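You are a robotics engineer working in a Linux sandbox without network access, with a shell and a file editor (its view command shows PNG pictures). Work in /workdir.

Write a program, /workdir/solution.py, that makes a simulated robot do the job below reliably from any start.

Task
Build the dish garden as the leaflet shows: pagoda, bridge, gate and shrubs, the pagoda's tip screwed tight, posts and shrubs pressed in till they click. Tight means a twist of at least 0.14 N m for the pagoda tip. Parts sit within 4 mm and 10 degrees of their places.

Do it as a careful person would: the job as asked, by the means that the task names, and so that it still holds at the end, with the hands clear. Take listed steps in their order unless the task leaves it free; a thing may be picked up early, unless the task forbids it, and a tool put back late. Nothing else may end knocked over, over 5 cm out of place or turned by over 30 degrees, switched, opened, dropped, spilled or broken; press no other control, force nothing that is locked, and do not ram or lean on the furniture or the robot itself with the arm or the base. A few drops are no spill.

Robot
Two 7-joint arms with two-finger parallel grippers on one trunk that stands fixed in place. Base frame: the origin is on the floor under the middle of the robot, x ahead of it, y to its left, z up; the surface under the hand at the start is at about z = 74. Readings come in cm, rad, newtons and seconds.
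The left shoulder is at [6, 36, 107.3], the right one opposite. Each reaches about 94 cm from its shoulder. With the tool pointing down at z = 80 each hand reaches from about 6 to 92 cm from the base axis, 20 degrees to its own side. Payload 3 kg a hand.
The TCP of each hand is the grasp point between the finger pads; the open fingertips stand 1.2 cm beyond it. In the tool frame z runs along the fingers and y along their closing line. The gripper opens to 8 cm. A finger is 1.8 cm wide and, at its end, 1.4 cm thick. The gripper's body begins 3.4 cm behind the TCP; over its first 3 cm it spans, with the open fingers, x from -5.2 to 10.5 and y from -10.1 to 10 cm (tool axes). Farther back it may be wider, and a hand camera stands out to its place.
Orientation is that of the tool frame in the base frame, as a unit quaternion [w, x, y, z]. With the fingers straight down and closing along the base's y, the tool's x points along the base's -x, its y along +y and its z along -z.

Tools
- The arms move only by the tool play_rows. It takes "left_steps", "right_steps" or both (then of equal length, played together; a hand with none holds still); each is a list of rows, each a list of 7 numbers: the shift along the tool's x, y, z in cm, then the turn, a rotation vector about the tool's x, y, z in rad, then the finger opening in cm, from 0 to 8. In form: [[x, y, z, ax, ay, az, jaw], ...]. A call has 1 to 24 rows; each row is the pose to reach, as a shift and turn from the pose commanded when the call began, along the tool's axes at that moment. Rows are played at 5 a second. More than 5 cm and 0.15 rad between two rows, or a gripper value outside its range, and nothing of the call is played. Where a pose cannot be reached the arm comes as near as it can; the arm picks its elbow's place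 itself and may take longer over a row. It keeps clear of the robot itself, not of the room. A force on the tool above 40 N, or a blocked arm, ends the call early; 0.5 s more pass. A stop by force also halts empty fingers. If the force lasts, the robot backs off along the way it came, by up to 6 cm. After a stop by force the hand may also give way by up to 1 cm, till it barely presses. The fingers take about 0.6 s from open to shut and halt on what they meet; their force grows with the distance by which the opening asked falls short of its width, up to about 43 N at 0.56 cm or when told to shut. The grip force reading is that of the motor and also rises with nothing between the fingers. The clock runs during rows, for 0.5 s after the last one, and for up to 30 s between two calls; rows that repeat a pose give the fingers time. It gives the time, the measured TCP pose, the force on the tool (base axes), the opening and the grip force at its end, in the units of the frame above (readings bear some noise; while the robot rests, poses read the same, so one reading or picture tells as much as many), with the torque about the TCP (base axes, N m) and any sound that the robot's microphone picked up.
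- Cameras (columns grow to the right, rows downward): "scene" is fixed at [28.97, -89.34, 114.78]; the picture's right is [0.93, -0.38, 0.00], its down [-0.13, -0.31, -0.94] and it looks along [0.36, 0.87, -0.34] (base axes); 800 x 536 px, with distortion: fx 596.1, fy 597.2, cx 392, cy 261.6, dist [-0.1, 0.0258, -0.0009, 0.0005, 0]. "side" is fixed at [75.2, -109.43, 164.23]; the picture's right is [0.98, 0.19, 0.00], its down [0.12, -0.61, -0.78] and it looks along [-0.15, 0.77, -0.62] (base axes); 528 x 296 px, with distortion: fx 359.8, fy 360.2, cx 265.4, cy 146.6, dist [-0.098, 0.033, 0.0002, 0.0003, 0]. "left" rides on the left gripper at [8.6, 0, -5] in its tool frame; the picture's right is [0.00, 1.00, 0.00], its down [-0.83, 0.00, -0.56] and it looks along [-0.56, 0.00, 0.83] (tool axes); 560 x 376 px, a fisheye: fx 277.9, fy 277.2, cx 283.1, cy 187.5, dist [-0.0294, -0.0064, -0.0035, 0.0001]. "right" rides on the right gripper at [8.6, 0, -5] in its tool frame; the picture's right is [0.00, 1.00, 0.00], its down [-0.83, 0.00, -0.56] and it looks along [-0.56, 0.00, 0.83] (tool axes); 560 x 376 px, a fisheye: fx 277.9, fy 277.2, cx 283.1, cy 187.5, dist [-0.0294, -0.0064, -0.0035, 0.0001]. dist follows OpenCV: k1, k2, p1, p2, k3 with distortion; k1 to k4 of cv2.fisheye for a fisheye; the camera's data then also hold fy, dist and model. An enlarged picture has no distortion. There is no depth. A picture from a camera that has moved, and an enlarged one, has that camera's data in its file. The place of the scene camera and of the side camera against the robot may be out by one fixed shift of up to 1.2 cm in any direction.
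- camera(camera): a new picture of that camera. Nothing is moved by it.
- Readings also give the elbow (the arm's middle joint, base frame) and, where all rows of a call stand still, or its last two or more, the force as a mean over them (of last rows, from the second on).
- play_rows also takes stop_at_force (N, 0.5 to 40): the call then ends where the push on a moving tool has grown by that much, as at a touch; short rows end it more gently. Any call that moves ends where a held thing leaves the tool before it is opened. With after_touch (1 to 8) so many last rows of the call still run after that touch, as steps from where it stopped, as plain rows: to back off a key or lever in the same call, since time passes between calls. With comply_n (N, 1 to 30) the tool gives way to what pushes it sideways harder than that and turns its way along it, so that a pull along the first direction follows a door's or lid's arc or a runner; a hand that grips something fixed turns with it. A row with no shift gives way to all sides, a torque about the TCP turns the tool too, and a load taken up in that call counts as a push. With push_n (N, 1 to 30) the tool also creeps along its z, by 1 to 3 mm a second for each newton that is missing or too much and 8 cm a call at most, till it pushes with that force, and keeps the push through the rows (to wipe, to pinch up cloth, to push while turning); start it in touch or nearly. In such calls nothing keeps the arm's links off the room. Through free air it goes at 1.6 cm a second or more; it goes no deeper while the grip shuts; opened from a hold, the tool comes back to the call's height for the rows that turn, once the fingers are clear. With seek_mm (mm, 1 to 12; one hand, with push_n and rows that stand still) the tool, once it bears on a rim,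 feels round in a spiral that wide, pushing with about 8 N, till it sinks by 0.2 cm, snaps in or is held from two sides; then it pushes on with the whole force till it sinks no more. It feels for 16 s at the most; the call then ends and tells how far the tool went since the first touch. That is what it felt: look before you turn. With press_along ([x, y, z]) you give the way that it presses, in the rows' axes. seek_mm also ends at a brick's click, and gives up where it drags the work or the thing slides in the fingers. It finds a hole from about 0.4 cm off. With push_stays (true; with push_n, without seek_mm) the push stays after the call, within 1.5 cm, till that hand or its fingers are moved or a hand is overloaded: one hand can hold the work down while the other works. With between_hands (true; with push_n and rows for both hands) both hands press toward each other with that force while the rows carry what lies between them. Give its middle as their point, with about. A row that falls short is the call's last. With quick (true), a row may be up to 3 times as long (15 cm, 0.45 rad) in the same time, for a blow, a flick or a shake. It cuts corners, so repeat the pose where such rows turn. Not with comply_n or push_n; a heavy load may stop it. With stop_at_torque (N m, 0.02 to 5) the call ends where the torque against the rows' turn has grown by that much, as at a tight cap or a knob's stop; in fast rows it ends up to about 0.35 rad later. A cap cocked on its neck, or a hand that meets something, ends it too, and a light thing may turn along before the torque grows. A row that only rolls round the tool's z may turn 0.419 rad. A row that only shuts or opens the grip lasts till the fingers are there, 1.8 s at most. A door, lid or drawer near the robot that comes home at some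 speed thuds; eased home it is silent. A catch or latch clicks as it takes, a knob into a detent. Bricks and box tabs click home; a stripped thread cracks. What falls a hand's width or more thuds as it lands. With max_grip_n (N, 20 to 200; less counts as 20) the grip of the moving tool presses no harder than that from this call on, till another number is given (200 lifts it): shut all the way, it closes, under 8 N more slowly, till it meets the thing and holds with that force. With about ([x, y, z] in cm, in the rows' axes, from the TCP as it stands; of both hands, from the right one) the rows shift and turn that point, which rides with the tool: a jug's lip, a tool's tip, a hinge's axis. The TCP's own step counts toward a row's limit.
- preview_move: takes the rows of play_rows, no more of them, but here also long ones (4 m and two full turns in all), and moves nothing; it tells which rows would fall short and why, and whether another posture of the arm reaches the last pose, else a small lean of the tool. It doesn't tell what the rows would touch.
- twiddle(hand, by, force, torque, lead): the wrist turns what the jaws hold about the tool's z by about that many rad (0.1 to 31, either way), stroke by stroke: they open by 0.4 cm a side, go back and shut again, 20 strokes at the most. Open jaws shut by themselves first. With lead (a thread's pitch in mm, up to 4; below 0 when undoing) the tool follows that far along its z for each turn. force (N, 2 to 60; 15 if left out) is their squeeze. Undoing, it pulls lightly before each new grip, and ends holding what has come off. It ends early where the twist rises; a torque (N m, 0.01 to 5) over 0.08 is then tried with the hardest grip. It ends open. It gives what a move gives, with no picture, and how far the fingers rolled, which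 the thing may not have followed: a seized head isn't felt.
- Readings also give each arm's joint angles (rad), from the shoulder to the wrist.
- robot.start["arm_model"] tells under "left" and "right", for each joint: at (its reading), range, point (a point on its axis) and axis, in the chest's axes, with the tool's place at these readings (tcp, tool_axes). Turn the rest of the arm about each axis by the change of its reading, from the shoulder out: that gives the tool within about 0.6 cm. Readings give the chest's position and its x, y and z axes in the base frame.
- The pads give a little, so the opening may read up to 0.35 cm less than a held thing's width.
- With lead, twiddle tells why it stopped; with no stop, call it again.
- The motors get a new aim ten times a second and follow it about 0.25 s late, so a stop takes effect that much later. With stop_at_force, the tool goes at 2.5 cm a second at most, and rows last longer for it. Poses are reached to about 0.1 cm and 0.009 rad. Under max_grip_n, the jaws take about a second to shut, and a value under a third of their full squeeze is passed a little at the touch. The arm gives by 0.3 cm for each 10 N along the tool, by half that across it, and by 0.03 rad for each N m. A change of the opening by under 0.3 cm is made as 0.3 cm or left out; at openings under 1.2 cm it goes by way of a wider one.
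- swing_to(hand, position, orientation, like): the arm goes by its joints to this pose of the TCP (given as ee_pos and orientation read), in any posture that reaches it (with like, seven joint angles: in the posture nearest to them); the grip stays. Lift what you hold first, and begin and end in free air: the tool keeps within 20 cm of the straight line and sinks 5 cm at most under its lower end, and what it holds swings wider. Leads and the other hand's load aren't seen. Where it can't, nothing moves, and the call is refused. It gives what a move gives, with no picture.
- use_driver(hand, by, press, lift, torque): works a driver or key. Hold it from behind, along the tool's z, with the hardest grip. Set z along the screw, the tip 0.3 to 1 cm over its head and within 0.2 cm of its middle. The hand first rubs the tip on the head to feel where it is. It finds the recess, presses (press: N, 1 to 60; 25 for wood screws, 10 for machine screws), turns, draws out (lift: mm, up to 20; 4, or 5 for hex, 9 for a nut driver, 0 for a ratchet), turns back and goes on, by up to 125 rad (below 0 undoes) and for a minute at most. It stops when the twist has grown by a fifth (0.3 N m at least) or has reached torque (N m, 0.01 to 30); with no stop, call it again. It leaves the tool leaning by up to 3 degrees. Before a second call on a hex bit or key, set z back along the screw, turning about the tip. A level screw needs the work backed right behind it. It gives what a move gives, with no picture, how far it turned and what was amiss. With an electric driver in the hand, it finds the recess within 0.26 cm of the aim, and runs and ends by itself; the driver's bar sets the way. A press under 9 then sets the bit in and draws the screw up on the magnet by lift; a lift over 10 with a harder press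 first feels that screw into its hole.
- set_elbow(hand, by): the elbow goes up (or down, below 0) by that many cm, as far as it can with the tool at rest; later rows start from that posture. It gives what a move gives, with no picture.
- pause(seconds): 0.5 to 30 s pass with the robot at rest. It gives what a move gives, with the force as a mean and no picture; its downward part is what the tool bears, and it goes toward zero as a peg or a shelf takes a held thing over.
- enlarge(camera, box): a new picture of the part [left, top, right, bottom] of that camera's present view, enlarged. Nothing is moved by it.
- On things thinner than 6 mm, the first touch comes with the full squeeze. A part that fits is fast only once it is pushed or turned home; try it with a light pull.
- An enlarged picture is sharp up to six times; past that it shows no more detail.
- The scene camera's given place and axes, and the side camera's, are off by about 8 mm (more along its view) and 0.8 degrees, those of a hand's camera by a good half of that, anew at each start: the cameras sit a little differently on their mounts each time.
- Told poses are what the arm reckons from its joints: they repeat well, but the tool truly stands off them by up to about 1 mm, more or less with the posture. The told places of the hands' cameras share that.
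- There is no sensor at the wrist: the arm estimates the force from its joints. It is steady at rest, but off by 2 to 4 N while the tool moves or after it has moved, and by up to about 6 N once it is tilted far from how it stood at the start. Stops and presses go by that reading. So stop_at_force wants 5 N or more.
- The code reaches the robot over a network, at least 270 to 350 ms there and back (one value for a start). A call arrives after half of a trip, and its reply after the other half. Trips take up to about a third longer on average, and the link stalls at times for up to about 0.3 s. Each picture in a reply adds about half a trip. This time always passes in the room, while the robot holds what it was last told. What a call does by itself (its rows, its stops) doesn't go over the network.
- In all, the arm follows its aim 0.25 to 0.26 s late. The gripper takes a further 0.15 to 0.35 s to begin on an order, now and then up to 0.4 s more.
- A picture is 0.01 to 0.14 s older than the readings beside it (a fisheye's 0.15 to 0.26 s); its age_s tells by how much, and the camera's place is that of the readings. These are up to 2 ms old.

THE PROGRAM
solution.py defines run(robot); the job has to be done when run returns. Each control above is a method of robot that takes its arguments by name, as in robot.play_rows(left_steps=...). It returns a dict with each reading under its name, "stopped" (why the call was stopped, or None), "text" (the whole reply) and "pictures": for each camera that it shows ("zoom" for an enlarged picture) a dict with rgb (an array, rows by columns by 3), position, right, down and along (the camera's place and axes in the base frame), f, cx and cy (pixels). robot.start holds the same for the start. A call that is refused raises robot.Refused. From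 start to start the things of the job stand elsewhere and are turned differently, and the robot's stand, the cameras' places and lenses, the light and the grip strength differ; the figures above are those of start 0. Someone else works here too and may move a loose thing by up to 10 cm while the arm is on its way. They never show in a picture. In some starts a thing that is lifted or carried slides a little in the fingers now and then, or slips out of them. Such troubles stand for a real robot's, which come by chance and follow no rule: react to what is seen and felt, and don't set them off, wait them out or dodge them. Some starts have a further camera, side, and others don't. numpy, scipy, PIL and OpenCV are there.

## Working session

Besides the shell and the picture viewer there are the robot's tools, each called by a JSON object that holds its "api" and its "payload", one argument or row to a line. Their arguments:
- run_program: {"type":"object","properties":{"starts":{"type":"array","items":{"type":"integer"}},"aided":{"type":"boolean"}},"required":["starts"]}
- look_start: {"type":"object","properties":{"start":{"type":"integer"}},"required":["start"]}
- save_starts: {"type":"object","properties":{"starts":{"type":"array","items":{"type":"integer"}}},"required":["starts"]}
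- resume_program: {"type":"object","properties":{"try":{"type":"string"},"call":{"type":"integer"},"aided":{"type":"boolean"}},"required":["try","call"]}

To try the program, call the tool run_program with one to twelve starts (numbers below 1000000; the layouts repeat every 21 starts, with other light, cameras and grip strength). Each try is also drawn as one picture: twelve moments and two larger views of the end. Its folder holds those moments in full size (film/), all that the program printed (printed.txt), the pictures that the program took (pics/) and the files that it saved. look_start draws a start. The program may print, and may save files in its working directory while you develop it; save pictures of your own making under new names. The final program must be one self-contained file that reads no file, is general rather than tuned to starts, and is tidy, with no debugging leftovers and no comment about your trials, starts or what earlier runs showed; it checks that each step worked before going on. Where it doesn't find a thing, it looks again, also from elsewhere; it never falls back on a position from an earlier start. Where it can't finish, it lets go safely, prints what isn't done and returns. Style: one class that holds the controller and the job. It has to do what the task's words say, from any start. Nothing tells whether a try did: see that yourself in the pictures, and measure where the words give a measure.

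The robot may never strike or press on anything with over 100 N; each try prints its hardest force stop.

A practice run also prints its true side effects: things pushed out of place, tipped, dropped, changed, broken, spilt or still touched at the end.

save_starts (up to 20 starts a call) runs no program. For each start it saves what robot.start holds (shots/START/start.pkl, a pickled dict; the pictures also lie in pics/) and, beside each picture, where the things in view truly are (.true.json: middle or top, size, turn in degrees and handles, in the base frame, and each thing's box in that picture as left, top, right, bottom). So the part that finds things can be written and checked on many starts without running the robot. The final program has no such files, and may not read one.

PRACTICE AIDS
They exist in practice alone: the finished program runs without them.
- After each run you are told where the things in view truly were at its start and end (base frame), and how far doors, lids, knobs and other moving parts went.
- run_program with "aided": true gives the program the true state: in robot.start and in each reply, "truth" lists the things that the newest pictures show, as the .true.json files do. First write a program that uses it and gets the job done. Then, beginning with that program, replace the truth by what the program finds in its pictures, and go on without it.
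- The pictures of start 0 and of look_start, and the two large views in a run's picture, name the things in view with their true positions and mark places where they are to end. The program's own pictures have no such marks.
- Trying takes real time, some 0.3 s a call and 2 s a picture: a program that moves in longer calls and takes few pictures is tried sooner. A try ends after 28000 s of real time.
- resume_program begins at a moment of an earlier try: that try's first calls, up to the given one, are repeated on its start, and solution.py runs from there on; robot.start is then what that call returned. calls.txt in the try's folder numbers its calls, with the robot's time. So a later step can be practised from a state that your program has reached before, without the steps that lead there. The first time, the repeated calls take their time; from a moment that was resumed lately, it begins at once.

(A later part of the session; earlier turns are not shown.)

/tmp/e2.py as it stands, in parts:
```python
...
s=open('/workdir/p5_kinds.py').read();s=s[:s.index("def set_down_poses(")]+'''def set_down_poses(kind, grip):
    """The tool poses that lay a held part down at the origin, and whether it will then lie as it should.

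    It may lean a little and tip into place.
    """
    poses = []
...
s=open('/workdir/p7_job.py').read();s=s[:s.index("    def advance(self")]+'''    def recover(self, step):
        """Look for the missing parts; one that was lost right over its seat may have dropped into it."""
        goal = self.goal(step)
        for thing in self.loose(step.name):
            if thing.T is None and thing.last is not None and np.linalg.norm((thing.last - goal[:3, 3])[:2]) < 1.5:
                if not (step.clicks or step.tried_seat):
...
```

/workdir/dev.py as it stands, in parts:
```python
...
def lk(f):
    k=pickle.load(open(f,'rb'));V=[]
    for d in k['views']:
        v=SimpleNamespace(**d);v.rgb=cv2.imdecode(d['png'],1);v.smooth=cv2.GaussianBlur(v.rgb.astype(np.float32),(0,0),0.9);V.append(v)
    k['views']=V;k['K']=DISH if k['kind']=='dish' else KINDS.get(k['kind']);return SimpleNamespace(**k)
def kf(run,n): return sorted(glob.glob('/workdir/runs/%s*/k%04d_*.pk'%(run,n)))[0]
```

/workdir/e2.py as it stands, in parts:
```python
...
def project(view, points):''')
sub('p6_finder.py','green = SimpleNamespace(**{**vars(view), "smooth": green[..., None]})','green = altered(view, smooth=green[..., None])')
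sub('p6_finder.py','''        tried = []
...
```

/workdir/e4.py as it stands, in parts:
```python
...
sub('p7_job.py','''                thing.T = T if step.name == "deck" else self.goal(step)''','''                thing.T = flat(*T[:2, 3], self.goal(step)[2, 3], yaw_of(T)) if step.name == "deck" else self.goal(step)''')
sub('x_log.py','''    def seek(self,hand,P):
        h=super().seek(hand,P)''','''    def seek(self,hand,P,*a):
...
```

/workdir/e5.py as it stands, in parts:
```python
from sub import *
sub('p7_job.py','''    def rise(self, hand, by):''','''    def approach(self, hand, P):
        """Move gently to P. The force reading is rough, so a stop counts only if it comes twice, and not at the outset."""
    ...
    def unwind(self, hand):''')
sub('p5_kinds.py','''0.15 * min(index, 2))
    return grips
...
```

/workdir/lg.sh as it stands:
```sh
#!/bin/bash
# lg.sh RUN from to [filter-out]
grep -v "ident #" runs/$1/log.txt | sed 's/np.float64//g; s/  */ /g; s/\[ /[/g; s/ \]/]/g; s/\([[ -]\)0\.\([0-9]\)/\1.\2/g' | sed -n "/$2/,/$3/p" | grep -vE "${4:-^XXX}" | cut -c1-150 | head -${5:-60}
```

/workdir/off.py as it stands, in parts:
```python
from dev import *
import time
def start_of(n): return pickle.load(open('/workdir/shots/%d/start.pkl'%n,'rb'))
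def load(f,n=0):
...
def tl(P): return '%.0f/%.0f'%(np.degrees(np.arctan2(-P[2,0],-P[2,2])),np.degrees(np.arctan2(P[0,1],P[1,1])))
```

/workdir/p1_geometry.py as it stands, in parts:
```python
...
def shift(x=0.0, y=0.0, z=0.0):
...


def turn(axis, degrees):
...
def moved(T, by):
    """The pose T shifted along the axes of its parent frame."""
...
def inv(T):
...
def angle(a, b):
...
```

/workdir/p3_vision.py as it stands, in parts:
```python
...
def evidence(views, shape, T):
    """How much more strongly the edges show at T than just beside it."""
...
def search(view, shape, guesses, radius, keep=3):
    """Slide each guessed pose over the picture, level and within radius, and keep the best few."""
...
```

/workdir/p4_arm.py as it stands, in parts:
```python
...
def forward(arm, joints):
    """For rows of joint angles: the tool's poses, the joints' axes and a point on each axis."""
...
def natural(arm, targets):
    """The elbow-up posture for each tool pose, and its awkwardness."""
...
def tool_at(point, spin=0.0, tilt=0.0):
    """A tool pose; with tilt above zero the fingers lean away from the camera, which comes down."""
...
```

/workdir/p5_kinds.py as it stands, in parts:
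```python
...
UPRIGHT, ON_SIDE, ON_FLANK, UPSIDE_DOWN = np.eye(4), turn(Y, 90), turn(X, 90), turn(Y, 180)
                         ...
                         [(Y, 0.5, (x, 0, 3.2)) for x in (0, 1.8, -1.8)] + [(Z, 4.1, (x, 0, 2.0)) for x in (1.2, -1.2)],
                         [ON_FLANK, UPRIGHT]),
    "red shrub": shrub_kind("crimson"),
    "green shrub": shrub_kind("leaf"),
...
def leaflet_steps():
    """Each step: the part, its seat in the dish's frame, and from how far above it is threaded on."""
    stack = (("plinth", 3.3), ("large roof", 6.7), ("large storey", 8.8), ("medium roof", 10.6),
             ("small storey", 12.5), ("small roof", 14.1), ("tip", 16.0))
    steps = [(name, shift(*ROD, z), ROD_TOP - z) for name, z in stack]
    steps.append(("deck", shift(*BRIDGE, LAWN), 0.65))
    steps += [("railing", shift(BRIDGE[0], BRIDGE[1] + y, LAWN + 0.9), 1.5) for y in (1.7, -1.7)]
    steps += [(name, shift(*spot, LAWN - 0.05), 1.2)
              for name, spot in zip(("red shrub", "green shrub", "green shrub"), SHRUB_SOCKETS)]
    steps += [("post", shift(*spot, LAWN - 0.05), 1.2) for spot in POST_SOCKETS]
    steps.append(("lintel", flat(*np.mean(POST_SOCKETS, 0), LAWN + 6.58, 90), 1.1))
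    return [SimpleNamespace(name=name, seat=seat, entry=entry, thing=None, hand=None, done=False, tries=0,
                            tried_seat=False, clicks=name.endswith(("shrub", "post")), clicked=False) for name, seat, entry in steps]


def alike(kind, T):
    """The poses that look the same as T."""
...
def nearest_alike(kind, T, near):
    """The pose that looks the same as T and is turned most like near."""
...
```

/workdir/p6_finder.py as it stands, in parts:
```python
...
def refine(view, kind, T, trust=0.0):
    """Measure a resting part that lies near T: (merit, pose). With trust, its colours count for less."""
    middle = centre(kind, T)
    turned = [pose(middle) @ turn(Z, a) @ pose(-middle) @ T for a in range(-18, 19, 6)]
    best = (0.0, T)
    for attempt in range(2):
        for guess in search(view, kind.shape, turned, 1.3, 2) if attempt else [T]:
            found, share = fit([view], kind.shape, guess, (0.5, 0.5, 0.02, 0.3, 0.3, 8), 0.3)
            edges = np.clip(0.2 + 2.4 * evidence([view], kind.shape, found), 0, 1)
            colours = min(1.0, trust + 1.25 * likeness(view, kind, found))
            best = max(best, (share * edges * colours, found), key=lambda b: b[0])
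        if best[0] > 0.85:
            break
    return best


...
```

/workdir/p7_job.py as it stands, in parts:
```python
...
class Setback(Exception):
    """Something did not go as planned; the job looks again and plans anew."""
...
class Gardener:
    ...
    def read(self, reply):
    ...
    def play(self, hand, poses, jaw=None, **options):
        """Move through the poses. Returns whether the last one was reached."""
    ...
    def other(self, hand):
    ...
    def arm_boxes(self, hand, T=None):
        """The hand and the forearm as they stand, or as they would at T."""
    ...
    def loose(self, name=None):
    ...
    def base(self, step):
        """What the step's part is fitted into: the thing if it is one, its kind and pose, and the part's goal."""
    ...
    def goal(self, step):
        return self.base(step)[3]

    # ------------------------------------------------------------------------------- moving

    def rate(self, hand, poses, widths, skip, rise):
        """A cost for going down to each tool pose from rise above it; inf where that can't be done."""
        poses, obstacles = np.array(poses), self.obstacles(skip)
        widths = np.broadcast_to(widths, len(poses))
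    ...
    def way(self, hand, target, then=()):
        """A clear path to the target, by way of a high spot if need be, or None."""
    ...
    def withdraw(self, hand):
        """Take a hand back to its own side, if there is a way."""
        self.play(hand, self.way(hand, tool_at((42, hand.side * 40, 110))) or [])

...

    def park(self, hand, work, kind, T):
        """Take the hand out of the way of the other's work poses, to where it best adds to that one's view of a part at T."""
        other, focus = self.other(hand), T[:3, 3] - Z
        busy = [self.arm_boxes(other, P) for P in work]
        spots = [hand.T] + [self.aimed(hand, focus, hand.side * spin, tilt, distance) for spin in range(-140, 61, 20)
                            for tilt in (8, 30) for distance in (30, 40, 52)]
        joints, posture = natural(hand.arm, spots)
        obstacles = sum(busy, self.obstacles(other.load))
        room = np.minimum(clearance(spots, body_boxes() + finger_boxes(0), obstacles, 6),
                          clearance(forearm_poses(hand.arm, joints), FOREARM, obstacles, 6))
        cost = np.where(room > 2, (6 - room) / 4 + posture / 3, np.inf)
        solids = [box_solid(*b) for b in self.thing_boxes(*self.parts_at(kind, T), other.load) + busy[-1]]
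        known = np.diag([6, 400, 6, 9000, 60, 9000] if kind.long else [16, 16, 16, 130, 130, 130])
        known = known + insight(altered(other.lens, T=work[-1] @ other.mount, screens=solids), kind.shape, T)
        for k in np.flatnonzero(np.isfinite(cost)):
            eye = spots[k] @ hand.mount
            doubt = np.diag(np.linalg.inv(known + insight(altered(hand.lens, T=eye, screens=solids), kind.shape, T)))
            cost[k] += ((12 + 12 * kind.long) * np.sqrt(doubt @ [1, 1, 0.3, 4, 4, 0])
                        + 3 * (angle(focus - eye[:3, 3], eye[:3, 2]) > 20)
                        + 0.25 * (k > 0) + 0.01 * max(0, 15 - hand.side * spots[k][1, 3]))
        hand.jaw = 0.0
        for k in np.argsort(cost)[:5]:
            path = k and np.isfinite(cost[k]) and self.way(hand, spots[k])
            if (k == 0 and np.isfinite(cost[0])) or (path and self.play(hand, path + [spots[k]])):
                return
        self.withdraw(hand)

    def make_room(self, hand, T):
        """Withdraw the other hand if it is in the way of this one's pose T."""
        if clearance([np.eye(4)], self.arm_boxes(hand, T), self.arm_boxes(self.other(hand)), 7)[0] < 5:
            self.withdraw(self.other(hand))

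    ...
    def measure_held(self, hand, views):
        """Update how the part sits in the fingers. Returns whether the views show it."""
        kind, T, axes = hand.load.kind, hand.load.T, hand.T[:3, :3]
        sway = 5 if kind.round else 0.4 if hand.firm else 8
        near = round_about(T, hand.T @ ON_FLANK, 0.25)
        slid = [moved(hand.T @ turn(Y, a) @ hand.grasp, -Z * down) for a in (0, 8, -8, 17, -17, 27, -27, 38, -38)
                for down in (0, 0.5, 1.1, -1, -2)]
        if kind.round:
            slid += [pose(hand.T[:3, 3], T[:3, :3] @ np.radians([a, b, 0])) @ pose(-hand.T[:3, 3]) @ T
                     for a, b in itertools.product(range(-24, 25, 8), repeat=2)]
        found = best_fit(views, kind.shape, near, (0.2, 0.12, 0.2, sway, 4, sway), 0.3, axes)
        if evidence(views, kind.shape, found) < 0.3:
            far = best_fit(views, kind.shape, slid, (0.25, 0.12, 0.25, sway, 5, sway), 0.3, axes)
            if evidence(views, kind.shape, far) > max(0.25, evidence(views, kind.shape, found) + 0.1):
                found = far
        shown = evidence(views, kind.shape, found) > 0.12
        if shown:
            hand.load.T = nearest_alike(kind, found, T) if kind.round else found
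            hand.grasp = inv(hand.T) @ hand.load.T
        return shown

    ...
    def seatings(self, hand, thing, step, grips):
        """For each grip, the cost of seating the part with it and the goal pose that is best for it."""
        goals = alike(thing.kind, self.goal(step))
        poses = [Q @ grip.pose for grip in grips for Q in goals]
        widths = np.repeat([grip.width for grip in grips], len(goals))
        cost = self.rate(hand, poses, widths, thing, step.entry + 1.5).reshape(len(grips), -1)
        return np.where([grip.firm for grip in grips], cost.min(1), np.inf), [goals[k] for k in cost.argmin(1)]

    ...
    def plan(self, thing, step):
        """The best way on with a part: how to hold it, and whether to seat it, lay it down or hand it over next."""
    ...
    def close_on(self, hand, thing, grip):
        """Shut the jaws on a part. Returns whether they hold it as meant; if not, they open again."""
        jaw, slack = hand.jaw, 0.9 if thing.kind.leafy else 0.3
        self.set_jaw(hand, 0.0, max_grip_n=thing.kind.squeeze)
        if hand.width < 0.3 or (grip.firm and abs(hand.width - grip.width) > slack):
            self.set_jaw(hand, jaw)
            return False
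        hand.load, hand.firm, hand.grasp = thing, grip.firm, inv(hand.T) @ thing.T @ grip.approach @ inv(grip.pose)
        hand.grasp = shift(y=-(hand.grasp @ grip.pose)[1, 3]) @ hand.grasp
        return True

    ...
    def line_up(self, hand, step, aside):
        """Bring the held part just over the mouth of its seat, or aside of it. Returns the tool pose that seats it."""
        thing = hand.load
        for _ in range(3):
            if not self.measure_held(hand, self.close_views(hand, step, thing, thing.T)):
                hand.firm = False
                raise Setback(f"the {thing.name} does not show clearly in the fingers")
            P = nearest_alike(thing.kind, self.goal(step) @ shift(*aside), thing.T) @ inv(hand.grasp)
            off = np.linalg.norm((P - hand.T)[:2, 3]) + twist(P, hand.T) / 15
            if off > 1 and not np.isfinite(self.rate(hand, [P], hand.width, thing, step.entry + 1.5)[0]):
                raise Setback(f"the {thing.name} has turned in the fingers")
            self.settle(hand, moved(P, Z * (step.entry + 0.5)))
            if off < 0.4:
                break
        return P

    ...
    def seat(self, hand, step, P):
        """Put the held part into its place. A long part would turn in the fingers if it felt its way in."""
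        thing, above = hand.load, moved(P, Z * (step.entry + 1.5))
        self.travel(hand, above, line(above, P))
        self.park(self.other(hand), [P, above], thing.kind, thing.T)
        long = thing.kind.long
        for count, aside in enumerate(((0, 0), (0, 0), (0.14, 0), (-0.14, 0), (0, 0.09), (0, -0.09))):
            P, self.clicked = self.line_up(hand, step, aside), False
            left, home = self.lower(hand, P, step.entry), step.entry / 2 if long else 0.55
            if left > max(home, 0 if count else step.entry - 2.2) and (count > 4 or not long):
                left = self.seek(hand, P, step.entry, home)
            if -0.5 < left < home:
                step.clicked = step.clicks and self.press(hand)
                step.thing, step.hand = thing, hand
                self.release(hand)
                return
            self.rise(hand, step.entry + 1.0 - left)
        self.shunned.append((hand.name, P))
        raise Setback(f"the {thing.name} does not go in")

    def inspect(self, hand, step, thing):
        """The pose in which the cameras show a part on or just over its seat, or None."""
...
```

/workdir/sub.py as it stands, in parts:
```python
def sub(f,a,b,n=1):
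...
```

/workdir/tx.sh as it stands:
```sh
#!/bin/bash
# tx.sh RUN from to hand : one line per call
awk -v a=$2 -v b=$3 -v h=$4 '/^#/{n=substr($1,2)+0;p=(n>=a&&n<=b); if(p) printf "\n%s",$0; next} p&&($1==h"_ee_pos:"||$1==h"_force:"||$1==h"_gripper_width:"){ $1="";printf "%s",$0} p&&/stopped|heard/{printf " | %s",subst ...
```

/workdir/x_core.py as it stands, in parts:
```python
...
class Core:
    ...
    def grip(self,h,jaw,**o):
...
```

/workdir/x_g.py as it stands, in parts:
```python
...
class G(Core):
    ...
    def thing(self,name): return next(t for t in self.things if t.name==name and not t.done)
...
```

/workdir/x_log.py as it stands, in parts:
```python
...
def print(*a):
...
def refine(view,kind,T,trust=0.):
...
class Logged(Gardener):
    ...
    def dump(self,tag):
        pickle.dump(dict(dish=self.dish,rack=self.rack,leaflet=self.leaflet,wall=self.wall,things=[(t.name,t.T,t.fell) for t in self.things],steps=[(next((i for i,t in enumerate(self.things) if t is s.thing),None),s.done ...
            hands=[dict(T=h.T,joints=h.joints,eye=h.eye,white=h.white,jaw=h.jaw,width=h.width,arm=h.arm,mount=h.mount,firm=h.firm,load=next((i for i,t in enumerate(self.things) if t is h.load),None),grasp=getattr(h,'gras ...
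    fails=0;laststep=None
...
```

```bash
cd /workdir && cat sub.py && mkdir -p old/c9 && cp p[0-9]_*.py x_log.py old/c9/ && cat > e6.py <<'E'
from sub import *
J='p7_job.py'
sub('p5_kinds.py',"""                         [ON_FLANK, UPRIGHT]),
    "red shrub\"""","""                         [UPRIGHT, ON_FLANK]),
    "red shrub\"""")
sub('p5_kinds.py',"done=False, tries=0,\n                            tried_seat=False, clicks=name.endswith((\"shrub\", \"post\")), clicked=False) for name, seat, entry in steps]",
 "done=False, tries=0, misses=0,\n                            tried_seat=False, clicks=name.endswith((\"shrub\", \"post\")), clicked=False)\n            for name, seat, entry in steps]")
sub('p6_finder.py',"""    for attempt in range(2):
        for guess in search(view, kind.shape, turned, 1.3, 2) if attempt else [T]:""","""    for radius in (0, 0.5, 1.3) if trust else (0, 1.3):
        for guess in search(view, kind.shape, turned, radius, 2) if radius else [T]:""")
sub(J,"""        return self.base(step)[3]
""","""        return self.base(step)[3]

    def aim(self, step):
        \"\"\"The pose in which the part goes in. A far railing uses its slot's play to lean toward the arms.\"\"\"
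        goal = self.goal(step)
        return goal @ turn(X, 3 * np.sign(goal[0, 1]) * (step.name == "railing" and goal[0, 3] > 79.5))
""")
sub(J,"goals = alike(thing.kind, self.goal(step))","goals = alike(thing.kind, self.aim(step))")
sub(J,"P = nearest_alike(thing.kind, self.goal(step) @ shift(*aside), thing.T)","P = nearest_alike(thing.kind, self.aim(step) @ shift(*aside), thing.T)")
sub(J,"""        self.play(hand, self.way(hand, tool_at((42, hand.side * 40, 110))) or [])""",
"""        for y in (min(hand.side * 54, self.wall - 14), hand.side * 38):
            if (path := self.way(hand, tool_at((42, y, 110)))) and self.play(hand, path):
                return""")
sub(J,"""        slid = [moved(hand.T @ turn(Y, a) @ hand.grasp, -Z * down) for a in (0, 8, -8, 17, -17, 27, -27, 38, -38)
                for down in (0, 0.5, 1.1, -1, -2)]
""","""        slid = [moved(hand.T @ turn(Y, a) @ hand.caught, -Z * down) for a in (0, 8, -8, 17, -17, 27, -27, 38, -38)
                for down in (0, 0.5, 1.1, -1, -2)]
        slid += [hand.T @ hand.caught @ shift(x) for x in (-2, -1.5, -1, -0.5, 0.5, 1, 1.5, 2) if not kind.round]
""")
sub(J,"""        hand.grasp = shift(y=-(hand.grasp @ grip.pose)[1, 3]) @ hand.grasp
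""","""        hand.caught = hand.grasp = shift(y=-(hand.grasp @ grip.pose)[1, 3]) @ hand.grasp
""")
sub(J,"""        self.shunned.append((hand.name, P))
        raise Setback(f"the {thing.name} does not go in")""","""        self.shunned.append((hand.name, P))
        step.misses += 1
        hand.firm = step.misses % 2 == 1
        raise Setback(f"the {thing.name} does not go in")""")
sub('x_log.py',"grasp=getattr(h,'grasp',None))","grasp=getattr(h,'grasp',None),caught=getattr(h,'caught',None))")
E
python3 e6.py && cat > t33.py <<'E'
from off import *
for run,n in (('038_start46',308),('036_start10',471),('037_start20',499)):
    k=lk(kf(run,n));m,T=refine(k.views[0],k.K,k.T0,.7);print(m,(T-k.T0)[:3,3])
g=load('runs/038_start53/s0300_adv.pk')
step=next(s for s in g.steps if not s.done);th=[t for t in g.loose('railing')][0]
t0=time.time();p=g.plan(th,step);print(p.cost,p.hand.name,p.then,tl(p.T),p.T[:3,3],time.time()-t0)
th.T=p.T@inv(p.grip.pose);th.moves=1;p=g.plan(th,step);print(p.cost,p.hand.name,p.then,tl(p.T),p.T[:3,3],time.time()-t0)
g=load('runs/038_start46/s0313_adv.pk');h=g.hands[0];h.caught=shift(y=-.23)@h.grasp;k=lk(kf('038_start46',316))
h.T=k.tool;h.load.T=h.T@h.grasp;print(g.measure_held(h,k.views),(h.load.T-k.T0)[:3,3],[evidence([v],k.K.shape,h.load.T) for v in k.views])
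E
python3 t33.py; for r in 54 57 58; do grep -B7 "Trying" runs/038_start$r/log.txt | grep -v "ident #" | sed 's/  */ /g' | cut -c1-150; done
```

```text
def sub(f,a,b,n=1):
    f='/workdir/'+f;s=open(f).read(); assert s.count(a)>=1,(f,a); open(f,'w').write(s.replace(a,b) if n==0 else s.replace(a,b,n))
def between(f,a,b,new):
    f='/workdir/'+f;s=open(f).read();i=s.index(a);j=s.index(b,i+1);open(f,'w').write(s[:i]+new+s[j:])
0.9726781509158469 [ 0.339 -0.465  0.001]
0.8920482090335462 [-1.231  0.736  0.   ]
0.9309105447546363 [0.269 0.433 0.   ]
7.058232563235629 left rest 0/-30 [41.   0.  77.2] 1.0483403205871582
0.7186519760849254 right seat -15/82 [81.72  -3.232 81.39 ] 1.2825555801391602
True [-0.405  1.526 -0.03 ] [np.float32(0.6651169), np.float32(0.26466414)]
 check #231 False ev 0.01 fill 0.14 0.00 [-0.06 0.03 0.11] 4.3
 reg r 0.56 [ 0.05 -0.02 -0.04] | l 0.36 [-0.08 0.05 -0.04] ang 113
 check #234 False ev -0.02 fill 0.03 0.00 [-0.09 -0.06 0.01] 4.6
 withdraw left 1
 reg r 0.61 [-0.04 0.02 0.03] | l 0.40 [-0.05 0.05 -0.07] ang 45
 check #239 False ev 0.04 fill 0.06 0.00 [-0.08 0.23 0.16] 1.9
 LOSE #239 small roof [ 72.37 -13.41 88.93]
Trying again: the small roof is not in its place.
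--
 reg r 0.42 [-0.03 -0.02 0.02] | l 0.40 [-0.05 0.05 -0.07] ang 81
 check #244 False ev 0.01 fill 0.15 0.00 [-0.08 0. 0.13] 4.1
 reg r 0.58 [ 0.03 -0.03 -0.04] | l 0.41 [-0.05 0.06 -0.07] ang 113
 check #247 False ev -0.02 fill 0.02 0.00 [-0.03 -0.02 0. ] 4.9
 reg r 0.62 [-0.03 0.03 0.03] | l 0.40 [-0.05 0.05 -0.07] ang 45
 check #250 False ev 0.03 fill 0.06 0.00 [-0.06 0.22 0.14] 2.1
 LOSE #250 small roof [ 72.31 -13.39 88.95]
Trying again: the small roof is not in its place.
--
 confirm #391 red shrub 0.98 d [-0.24 -0.06 -0. ] 0.3
 TRUTH #395 red shrub [91.3 17.6 79.7] -174.0 90
 held #396 True l 0.32 w 4.43 d(tool) [0.35 0.56 0.75] [-14.2 10.98 -2.66]
 plan 3.08 left w4.4 31/39 rest 32/145 [54.41 45.16 76.54] ROUGH 2.0s
 TRUTH #397 red shrub [56.2 42.8 90.1] 89.0 95
 TRUTH #398 red shrub [53. 45.5 86.6] 80.0 98
 #398 l [54.39 45.23 87.13] F [-0.2 0.1 -0.8] w 4.43 | the arm was blocked; the commanded pose is now t | 
Trying again: the left hand did not get to its place.
--
 press True calls 2 [-0.03 -0.03 -0.15]
 TRUTH #432 red shrub [74.4 -3. 79.1] -17.0 0
 reg l 0.65 [-0.09 0.04 -0.04] | r 0.40 [ 0.04 -0.02 -0.03] ang 86
 check #435 True ev 0.54 fill 0.96 1.00 [-0.03 -0.07 0. ] 0.5
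== #435 t1115 green shrub plan 3.01 left w4.0 -0/-177 rest 0/30 [45.07 -3.62 75.89] 5.4s
== #435 t1115 green shrub plan 3.51 left w4.0 -42/-110 seat 48/62 4.2s
 #436 l [73.6 42.67 81.17] F [-0.1 0.6 -2.5] w 5.98 | the arm was blocked (forearm on something outsid | 
Trying again: the left hand did not get to its place.
 find_parts #53 []
== #53 t87 plinth plan 1.47 right w3.6 -42/91 seat -42/94 0.1s
 confirm #56 plinth 0.96 d [-0.06 0.14 0. ] 0.1
 #60 r [ 75.97 -43.74 81.53] F [ 0.4 -1.1 -2.6] w 2.94 | the held thing left the tool; the commanded pose | 
 TRUTH #61 pagoda plinth [ 75.9 -43.2 75.7] -95.0 0
 LOSE #61 plinth [ 75.99 -43.72 79.76]
Trying again: the plinth slipped out of the fingers.
--
 reg r 0.67 [0. 0.06 0.01] | l 0.56 [ 0.06 0.03 -0.01] ang 45
 check #153 True ev 0.38 fill 1.00 0.93 [-0.04 -0.03 -0.04] 0.3
== #153 t326 small storey plan 0.85 right w2.3 -28/21 seat -28/-86 0.1s
 TRUTH #155 small storey [ 64.3 -50.2 74.8] 75.0 0
 confirm #156 small storey 0.05 d [ 0.97 -1.3 0. ] 14.3
 reident small storey 0.00
 LOSE #156 small storey [ 57.49 -44.22 74.8 ]
Trying again: the small storey is no longer where it was.
--
 confirm #183 small roof 0.94 d [-0.06 0.08 0. ] 0.1
 TRUTH #187 small roof [ 86.1 -36.8 78.9] 148.0 0
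 held #188 True r 0.40 w 3.54 d(tool) [-0.02 -0.04 -0.03] [ 0.04 -0.04 -0.01]
 plan 0.00 right w3.5 15/-58 seat 15/-176 0.0s
 TRUTH #189 small roof [ 76.4 -47.8 74.9] -19.0 1
 #189 r [ 85.96 -36.7 96.79] F [ 0.1 -0.1 -0.2] w 1.69 | the held thing left the tool; the commanded pose | thud
 LOSE #190 small roof [ 86.02 -36.7 96.14]
Trying again: the small roof slipped out of the fingers.
--
 reg r 0.36 [-0.33 -0.11 -0.07] | l 0.24 [ 0. 0.02 -0. ] ang 170
 held #232 True r 0.09 l 0.39 w 2.11 d(tool) [ 0.14 0.07 -0.24] [-0.58 -0.57 2.05]
 lower left 1.16 [ 0.04 -0.07] calls 4 F [ 0. -1. -3.3]
 #241 r [ 76.17 -15.21 91.53] F [ 0.3 -3.6 -1.1] w 2.03 | it sank and bears again, or is held from two sid | the right tool went since the first touch
 seek left 0.55 [-0.29 -0.19]
 reg r 0.17 [-0.29 -0.1 -0.07] | l 0.26 [ 0.01 0.02 -0. ] ang 170
 held #244 False r -0.03 l 0.16 w 2.03 d(tool) [0. 0. 0.] [0. 0. 0.]
Trying again: the tip does not show clearly in the fingers.
--
 confirm #291 deck 1.00 d [0.07 0.05 0. ] 0.1
 TRUTH #295 bridge deck [50. 10.5 79.2] 167.0 0
 held #296 True l 0.62 w 5.01 d(tool) [ 0.01 -0.06 -0.07] [-0.05 0.07 0.17]
 plan 0.15 left w5.0 -15/13 seat -15/94 0.0s
 TRUTH #297 bridge deck [57.6 4.8 75.2] 131.0 0
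 #297 l [59.47 3.27 84.04] F [-0.6 1.3 -0.4] w 3.5 | the held thing left the tool; the commanded pose | 
 LOSE #298 deck [59.41 3.24 83.67]
Trying again: the deck slipped out of the fingers.
 LAG #210 right [ 70.88 -21.08 80.22] 0.75 9.2 [0.05 1.47 0.1 0.39 0.37 1.97 0.64]
 LAG #211 right [ 70.71 -21.09 79.97] 4.45 8.4 [-0.01 1.41 0.28 0.53 0.21 1.9 0.65]
 LAG #212 right [ 70.62 -21.14 79.64] 4.14 8.0 [-0. 1.46 0.29 0.44 0.2 1.94 0.66]
 LAG #213 right [ 70.39 -21.14 79.42] 3.95 7.5 [-0. 1.46 0.29 0.45 0.2 1.94 0.67]
 LAG #214 right [ 70.2 -21.22 79.09] 3.68 7.1 [-0.01 1.45 0.3 0.48 0.19 1.93 0.67]
 LAG #215 right [ 70.11 -21.16 78.82] 3.44 6.7 [-0.05 1.46 0.42 0.49 0.09 1.92 0.69]
 LOSE #216 tip [ 71.43 -21.03 74.92]
Trying again: the tip was not caught.
```

```bash
cd /workdir && ./lg.sh 038_start54 "survey" "survey" "^XXX" 1; ./lg.sh 038_start54 "== .*small roof" "== .*tip" "^XXX" 45; grep -h "blocked" runs/03[4-8]*/text.txt | grep -v "^Tool" | cut -c1-200 | sort | uniq -c; grep -l "blocked" runs/03[4-8]*/log.txt
```

```text
survey t 72.2 dish [68.64 -4.75 -92.11] rack [75.23 27.38 -89.96] leaflet [82.29 -11.06 -89.83] wall 60.0
== #206 t445 small roof plan .38 right w3.6 -15/67 seat -15/2 .4s
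 confirm #209 small roof .96 d [-.18 -.03 0.] .3
 TRUTH #213 small roof [57.5 -25.5 78.8] 112.0 0
 held #214 True r .43 w 3.53 d(tool) [.01 0. -.02] [.03 -.06 -.04]
 plan .00 right w3.5 -15/67 seat -15/2 .1s
 TRUTH #215 small roof [72.2 -13.4 93.2] 178.0 0
 reg r .43 [-.03 -.05 -.04] | l .28 [-.09 .02 -.09] ang 51
 held #217 True r .37 l .43 w 3.53 d(tool) [-.01 .02 -.04] [.07 .55 -.03]
 lower left -.02 [.05 -.02] calls 3 F [.5 -1. 1.7]
 TRUTH #224 small roof [62.9 -18. 78.2] 12.0 170
 reg r .63 [-.05 .01 -.03] | l .30 [-.09 .03 -.07] ang 50
 check #227 False ev .10 fill .21 .02 [.01 -.07 .11] 5.0
 reg r .43 [-.04 .01 .01] | l .38 [-.09 .05 -.04] ang 81
 check #231 False ev .01 fill .14 .00 [-.06 .03 .11] 4.3
 reg r .56 [.05 -.02 -.04] | l .36 [-.08 .05 -.04] ang 113
 check #234 False ev -.02 fill .03 .00 [-.09 -.06 .01] 4.6
 withdraw left 1
 reg r .61 [-.04 .02 .03] | l .40 [-.05 .05 -.07] ang 45
 check #239 False ev .04 fill .06 .00 [-.08 .23 .16] 1.9
 LOSE #239 small roof [72.37 -13.41 88.93]
Trying again: the small roof is not in its place.
 reg r .61 [-.05 .02 .03] | l .40 [-.05 .05 -.07] ang 45
 check #241 False ev .04 fill .06 .00 [-.04 .2 .12] 1.9
 reg r .42 [-.03 -.02 .02] | l .40 [-.05 .05 -.07] ang 81
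 check #244 False ev .01 fill .15 .00 [-.08 0. .13] 4.1
 reg r .58 [.03 -.03 -.04] | l .41 [-.05 .06 -.07] ang 113
 check #247 False ev -.02 fill .02 .00 [-.03 -.02 0.] 4.9
 reg r .62 [-.03 .03 .03] | l .40 [-.05 .05 -.07] ang 45
 check #250 False ev .03 fill .06 .00 [-.06 .22 .14] 2.1
 LOSE #250 small roof [72.31 -13.39 88.95]
Trying again: the small roof is not in its place.
 find_parts #253 []
== #253 t554 small roof plan 6.09 left w3.6 -28/168 hand over 76/90 [51.9 .43 99.97] 8.4s
 withdraw right 1
 confirm #256 small roof .93 d [-.2 0. 0.] .2
 TRUTH #260 small roof [62.9 -18.1 82.2] 12.0 170
 held #261 True l .43 w 3.6 d(tool) [.01 -.07 -.02] [-.09 -2.55 .05]
 plan 5.40 left w3.6 -28/168 hand over 75/90 [51.9 .42 99.94] 2.4s
 TRUTH #262 small roof [55.4 -5.9 94.7] 173.0 99
 TRUTH #263 small roof [52.2 -.2 99.9] -164.0 95
 held #266 True l .40 r .29 w 3.6 d(tool) [-.14 .07 -.04] [-.13 -.04 .19]
 held #272 True r .47 w 3.53 d(tool) [.14 .02 .02] [-0. 9.11 .01]
 plan .00 right w3.5 -86/74 seat 10/-178 .0s
 TRUTH #274 small roof [62.7 -7. 96.5] -17.0 37
 reg r .34 [.03 .03 -.05] | l .45 [-.1 -.01 -.01] ang 89
      1 stopped in row 13 (left hand): the arm was blocked (forearm on something outside); the commanded pose is now the measured one
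      1 stopped in row 24 (left hand): the arm was blocked (forearm on something outside); the commanded pose is now the measured one
      1 stopped in row 5 (left hand): the arm was blocked; the commanded pose is now the measured one
      1 stopped in row 8 (left hand): the arm was blocked (forearm on something outside); the commanded pose is now the measured one
runs/038_start54/log.txt
```

```bash
cd /workdir && ./tx.sh 038_start54 221 226 right; grep -l "blocked" runs/03[4-8]*/text.txt;  grep -A12 "^#398 " runs/038_start54/text.txt | grep -i "left_\(ee\|joint\|elbow\|ori\)\|stopped";  grep -A12 "^#436 " runs/038_start54/text.txt | grep -i "left_\(ee\|joint\|elbow\|ori\)\|stopped"; ls runs/038_start54 | grep -v "\.pk"; ls runs/038_start54/film
```

```text
#221  {'saf': 5} [72.26, -13.44, 90.02] [-0.2, -0.3, 0.0] 3.53
#222  {'saf': 5} [72.3, -13.44, 89.52] [0.1, -0.5, 1.6] 3.53 | stopped in row 9 (right hand): the force on the tool changed by as muc
#223  {'saf': 5.5} [72.31, -13.43, 89.52] [0.5, -1.0, 1.7] 3.53 | stopped in row 6 (right hand): the force on the tool changed by as muc
#224  {} [72.31, -13.43, 89.51] [0.4, -1.0, 1.1] 5.51
#225  {} [72.3, -13.42, 93.46] [0.9, 0.9, 0.4] 5.51
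#226 enlarge {'camera': 'right', 'box': [178, 123, 397, 343]}

runs/038_start54/text.txt
left_ee_pos: [54.39, 45.23, 87.13]
left_orientation: [0.014, 0.907, 0.309, -0.286]
left_joint angles: [-0.759, 0.529, 0.579, 1.953, -0.166, 1.319, -2.555]
left_elbow: [24.98, 47.83, 131.1]
left_ee_pos: [73.6, 42.67, 81.17]
left_orientation: [-0.003, 1.0, 0.001, -0.001]
left_joint angles: [-0.59, 0.853, 0.574, 1.642, -0.595, 0.829, -2.897]
left_elbow: [32.1, 48.01, 122.92]
calls.txt
film
film.png
log.txt
pics
printed.txt
solution.py
text.txt
00_0s.png
01_46s.png
02_105s.png
03_155s.png
04_231s.png
05_330s.png
06_516s.png
07_723s.png
08_933s.png
09_1091s.png
10_1348s.png
11_1519s.png
```

View /workdir/shots/12/pics/000_scene.png

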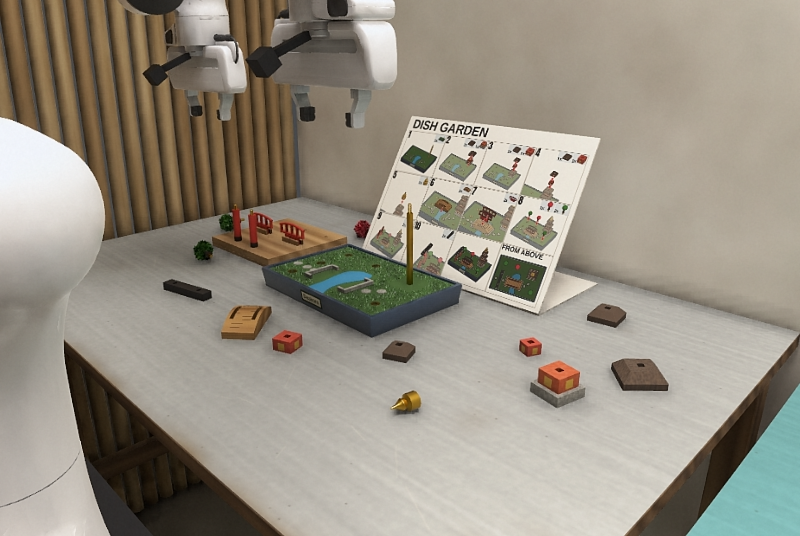

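```bash
cd /workdir && sed -n '/^def on_table/,/^def find_board/p;/^def find_wall/,/^def [a-z]/p' p6_finder.py | head -50; grep -h "^survey" runs/03[5-8]*/log.txt | wc -l; for d in runs/03[5-8]*; do n=${d##*start}; echo "$((n%21)) $(grep -h '^survey' $d/log.txt | head -1 | sed 's/.*wall//')"; done | sort -n | awk '{a[$1]=a[$1]" "$2} END{for(k=0;k<21;k++) print k":"a[k]}' | tr '\n' ';'; cat > t34.py <<'E'
from off import *
g=load('runs/038_start54/s0396_adv.pk');h=g.hands[0]
for j in ([-0.759, 0.529, 0.579, 1.953, -0.166, 1.319, -2.555],[-0.59, 0.853, 0.574, 1.642, -0.595, 0.829, -2.897]):
    T,ax,pt=forward(h.arm,np.array([j]));h.T=T[0];h.joints=np.array(j);print(h.T[:3,3],pt[0,3],pt[0,4])
    print([round(B[1,3]+np.abs(B[1,:3])@hf+m,1) for B,hf,m in g.arm_boxes(h)])
    print('natural',natural(h.arm,[h.T])[0])
E
python3 t34.py
```

```text
def on_table(points, wall):
    return (np.abs(points[..., 0] - 65) < 41) & (points[..., 1] > -64) & (points[..., 1] < wall)


def find_board(views, kind, colour, level, wall):
def find_wall(views):
    """Where the bare table ends on the left."""
    ys = np.arange(45, 76, 0.5)
    grid = np.array([[(x, y, TABLE) for x in range(40, 96, 2)] for y in ys])
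    wood = seen = 0
    for view in views:
        visible = in_sight(view, grid.reshape(-1, 3), 12).reshape(grid.shape[:2])
        colour = np.log((sample(view.smooth, project(view, grid.reshape(-1, 3))) + 4) / (view.white + 4))
        wood = wood + (visible & (colour[:, 0] - colour[:, 2] > 0.3).reshape(visible.shape)).sum(1)
        seen = seen + visible.sum(1)
    return ys[np.argmax(np.append(wood[:-1] > 0.6 * seen[:-1], True))]


43
0: 64.5 64.5;1: 59.5 59.5;2: 64.5 65.0;3: 64.5 65.0;4: 64.5 64.5;5: 54.5 54.5;6: 59.5;7: 64.5 64.5;8: 69.5;9: 64.5 64.5;10: 59.5 59.5;11: 59.5 59.5;12: 59.5 60.0;13: 64.5 65.0;14: ;15: 54.5 54.5;16: 70.0 70.5;17:  54.5;18: 64.5;19: 65.0;20: 64.5;[54.388 45.34  87.093] [ 24.985  47.833 131.099] [ 57.414  49.413 109.005]
[np.float64(55.8), np.float64(57.5), np.float64(48.3), np.float64(54.7), np.float64(52.5), np.float64(55.3), np.float64(55.4), np.float64(49.1), np.float64(50.5), np.float64(44.4), np.float64(44.8), np.float64(54.8), np.float64(51.3), np.float64(56.4)]
natural [[-0.238  0.451  0.017  1.955  0.083  1.309 -2.748]]
[73.586 42.81  81.171] [ 32.038  48.088 122.869] [ 65.079  44.81  101.897]
[np.float64(53.0), np.float64(53.0), np.float64(46.1), np.float64(44.6), np.float64(43.7), np.float64(45.8), np.float64(47.8), np.float64(46.6), np.float64(47.7), np.float64(40.8), np.float64(40.6), np.float64(50.2), np.float64(49.6), np.float64(56.5)]
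natural [[-0.097  0.742 -0.002  1.671 -0.005  0.73  -3.234]]
```

```bash
cd /workdir && cat > t35.py <<'E'
import glob,re,numpy as np
out=[]
for d in sorted(glob.glob('runs/03[5-8]*')):
    m=re.search(r'wall ([\d.]+)',open(d+'/log.txt').read())
    if not m: continue
    w=float(m[1]);E=np.array([eval(l.split(':')[1]) for l in open(d+'/text.txt') if l.startswith('left_elbow')])
    out.append((round(w-E[:,1].max(),1),d[5:],w))
print(sorted(out)[:10])
E
python3 t35.py; grep -n "FOREARM" p7_job.py | cut -c1-170; ./lg.sh 038_start58 "== .*tip" "Trying" "^XXX" 8;  ./lg.sh 038_start57 "== .*tip" "== .*deck" "^XXX" 30
```

```text
[(np.float64(10.2), '035_start1', 59.5), (np.float64(12.0), '038_start54', 60.0), (np.float64(12.6), '037_start15', 54.5), (np.float64(13.4), '036_start5', 54.5), (np.float64(14.1), '037_start18', 64.5), (np.float64(14.5), '037_start19', 65.0), (np.float64(14.5), '038_start46', 64.5), (np.float64(14.9), '038_start59', 54.5), (np.float64(15.4), '035_start5', 54.5), (np.float64(15.6), '038_start57', 54.5)]
132:                + boxes_at(forearm_poses(hand.arm, np.array(joints))[0], FOREARM))
182:                room = clearance(forearm_poses(hand.arm, joints), FOREARM, obstacles)
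209:                        and clearance(forearm_poses(hand.arm, postures), FOREARM, obstacles).min() > 0):
269:                          clearance(forearm_poses(hand.arm, joints), FOREARM, obstacles, 6))
== #191 t408 tip plan 7.52 right w3.0 5/32 rest 5/152 [58.4 -20.76 75.62] ROUGH 17.2s
 confirm #194 tip .99 d [.12 -.15 0.] .7
 TRUTH #197 pagoda tip [79.3 -12.6 74.9] -149.0 104
 TRUTH #198 pagoda tip [79.3 -12.6 78.9] -149.0 104
 held #199 True r .67 w 1.97 d(tool) [-.03 .46 -.18] [4.63 -12.4 -28.3]
 plan 2.90 right w2.0 5/31 rest -9/-150 [70.43 -20.5 75.73] ROUGH 1.6s
 TRUTH #200 pagoda tip [72.9 -19.6 89.2] 21.0 89
 TRUTH #201 pagoda tip [71.3 -20.9 79.2] 63.0 89
== #213 t459 tip plan 1.03 right w2.1 -15/-89 seat 75/-116 .1s
 confirm #215 tip .99 d [.01 .09 0.] .0
 TRUTH #219 pagoda tip [65.7 -27.6 79.] 82.0 91
 held #220 True r .61 w 2.11 d(tool) [0. -.03 -.08] [-.03 .77 .13]
 plan .67 right w2.1 -15/-89 seat 75/-116 .0s
 TRUTH #221 pagoda tip [75.8 -14.2 94.3] -64.0 0
 reg r .43 [.18 .1 -.01] | l .26 [.01 .03 .01] ang 167
 held #223 True r .43 l .43 w 2.11 d(tool) [-.24 .18 .1] [-.43 .68 1.67]
 reg r .57 [.24 -.09 .35] | l .25 [0. .03 0.] ang 167
 held #229 True r .40 l .31 w 2.11 d(tool) [-.42 -.06 .62] [.64 -1.88 -2.37]
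 reg r .36 [-.33 -.11 -.07] | l .24 [0. .02 -0.] ang 170
 held #232 True r .09 l .39 w 2.11 d(tool) [.14 .07 -.24] [-.58 -.57 2.05]
 lower left 1.16 [.04 -.07] calls 4 F [0. -1. -3.3]
 #241 r [76.17 -15.21 91.53] F [.3 -3.6 -1.1] w 2.03 | it sank and bears again, or is held from two sid | the right tool went since the first touch: [
 seek left .55 [-.29 -.19]
 reg r .17 [-.29 -.1 -.07] | l .26 [.01 .02 -0.] ang 170
 held #244 False r -.03 l .16 w 2.03 d(tool) [0. 0. 0.] [0. 0. 0.]
Trying again: the tip does not show clearly in the fingers.
 plan 2.66 right w2.0 74/-118 rest -16/-1 [64.17 -33.14 76.02] ROUGH 1.6s
 TRUTH #245 pagoda tip [66.2 -31. 96.2] 161.0 67
 TRUTH #246 pagoda tip [64.9 -33.1 80.4] 132.0 67
 TRUTH #249 pagoda tip [66. -32.5 74.9] 72.0 104
 confirm #251 tip .45 d [.84 .45 0.] 14.4
 reident tip .95 [66. -32.59 74.92] tilt 104
== #251 t560 tip plan .79 right w2.1 -42/12 seat 62/-116 .2s
 confirm #253 tip 1.00 d [-.01 .05 0.] .0
 TRUTH #257 pagoda tip [66. -32.5 78.9] 73.0 104
 held #258 True r .68 w 1.98 d(tool) [-.02 -.07 -.05] [-.11 -.17 .2]
 plan .26 right w2.0 -42/12 seat 62/-116 .0s
 TRUTH #259 pagoda tip [73.6 -18.5 97.1] -146.0 35
```

```bash
cd /workdir && cat t19.py; python3 t19.py 038_start57@220 | cut -c1-170 | head -20; python3 zk.py 038_start57 4 400 5 223 229
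```

```text
from off import *
class Fake(Gardener):
    def play(self,hand,poses,*a,**k):
        if len(poses): hand.T=poses[-1];hand.joints=natural(hand.arm,[hand.T])[0][0]
        return True
for f in sys.argv[1:]:
    r,n=f.split('@');f=[x for x in sorted(glob.glob('runs/%s/s*_adv.pk'%r)) if int(x.split('/s')[-1][:4])<=int(n)][-1]
    g=load(f);g.__class__=Fake;s=next(s for s in g.steps if not s.done);h=next(h for h in g.hands if h.load);t=h.load;p=g.plan(t,s);o=g.other(h)
    above=moved(p.T,Z*(s.entry+1.5));h.T=above;h.joints=natural(h.arm,[above])[0][0];t.T=above@h.grasp;old=o.T;t0=time.time();g.park(o,[p.T,above],t.kind,t.T)
    d=lambda T:unit(t.T[:3,3]-(T@o.mount)[:3,3])
    print(t.name,h.name,tl(p.T),'own',unit(t.T[:3,3]-(above@h.mount)[:3,3]),'old',d(old),'new',d(o.T),o.T[:3,3],tl(o.T),'%.1fs'%(time.time()-t0))
tip right 75/-116 own [-0.339  0.717  0.61 ] old [ 0.454 -0.786 -0.421] new [ 0.454 -0.786 -0.421] [ 57.58  17.7  114.08] 30/60 0.1s
```

View /workdir/v/a.png

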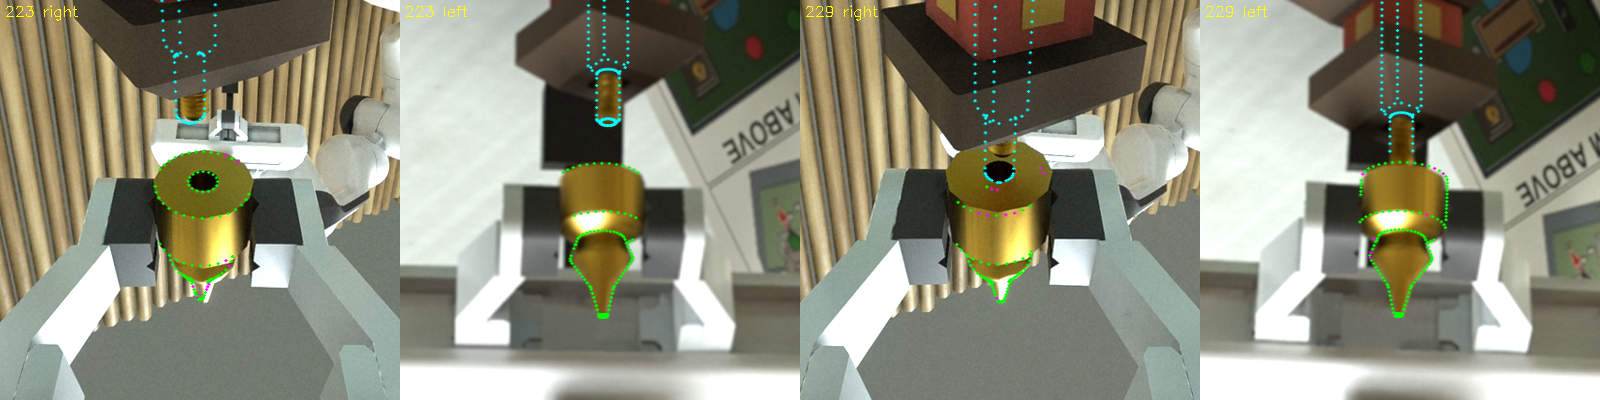

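```bash
cd /workdir && cat > t36.py <<'E'
from off import *
import dev,inspect,re
src=open('p7_job.py').read();i=src.index('    def park(');j=src.index('    def make_room')
code=src[i:j].replace("        hand.jaw = 0.0\n","        return spots,cost,room,posture,[angle(T[:3,3]-(S@hand.mount)[:3,3],T[:3,3]-(work[-1]@other.mount)[:3,3]) for S in spots]\n")
exec('class F(Gardener):\n'+code,vars(dev))
g=load('runs/038_start57/s0220_adv.pk');g.__class__=dev.F;s=next(s for s in g.steps if not s.done);h=g.hands[1];t=h.load;p=g.plan(t,s);o=g.other(h)
above=moved(p.T,Z*(s.entry+1.5));h.T=above;h.joints=natural(h.arm,[above])[0][0];t.T=above@h.grasp
spots,cost,room,post,ang=g.park(o,[p.T,above],t.kind,t.T)
for k in np.argsort(cost)[:9]: print(k,spots[k][:3,3],'%.2f room %.1f post %.1f ang %.0f'%(cost[k],room[k],post[k],ang[k]))
E
python3 t36.py; grep -h " reg " runs/03[78]*/log.txt | awk '{print int($NF/15)*15}' | sort -n | uniq -c | tr '\n' ';'; grep -h "tip plan.*seat" runs/03[78]*/log.txt | awk '{print $(NF-1)}' | cut -d/ -f1 | sort -n | uniq -c | tr '\n' ';'
```

```text
0 [ 57.58  17.7  114.08] 1.30 room 6.0 post 0.1 ang 167
16 [ 78.984   2.553 104.489] 1.49 room 6.0 post 0.2 ang 147
40 [ 59.924  -8.306 104.489] 1.50 room 6.0 post 0.1 ang 140
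22 [ 73.058   2.587 104.489] 1.51 room 6.0 post 0.1 ang 161
28 [ 67.478   0.592 104.489] 1.52 room 6.0 post 0.1 ang 166
23 [ 71.509  11.449 108.855] 1.53 room 6.0 post 0.1 ang 162
37 [ 65.692 -10.405 109.929] 1.53 room 6.0 post 0.0 ang 146
30 [ 57.606  17.746 114.095] 1.55 room 6.0 post 0.1 ang 167
36 [ 47.773   9.552 114.095] 1.55 room 6.0 post 0.0 ang 156
      8 15;     51 30;    182 45;    100 60;    152 75;    106 90;     37 105;     22 120;     17 135;      2 150;      6 165;      1 -90;      2 -76;      6 -75;      1 -62;      1 -61;      3 48;      2 62;      3 75;      1 90;
```

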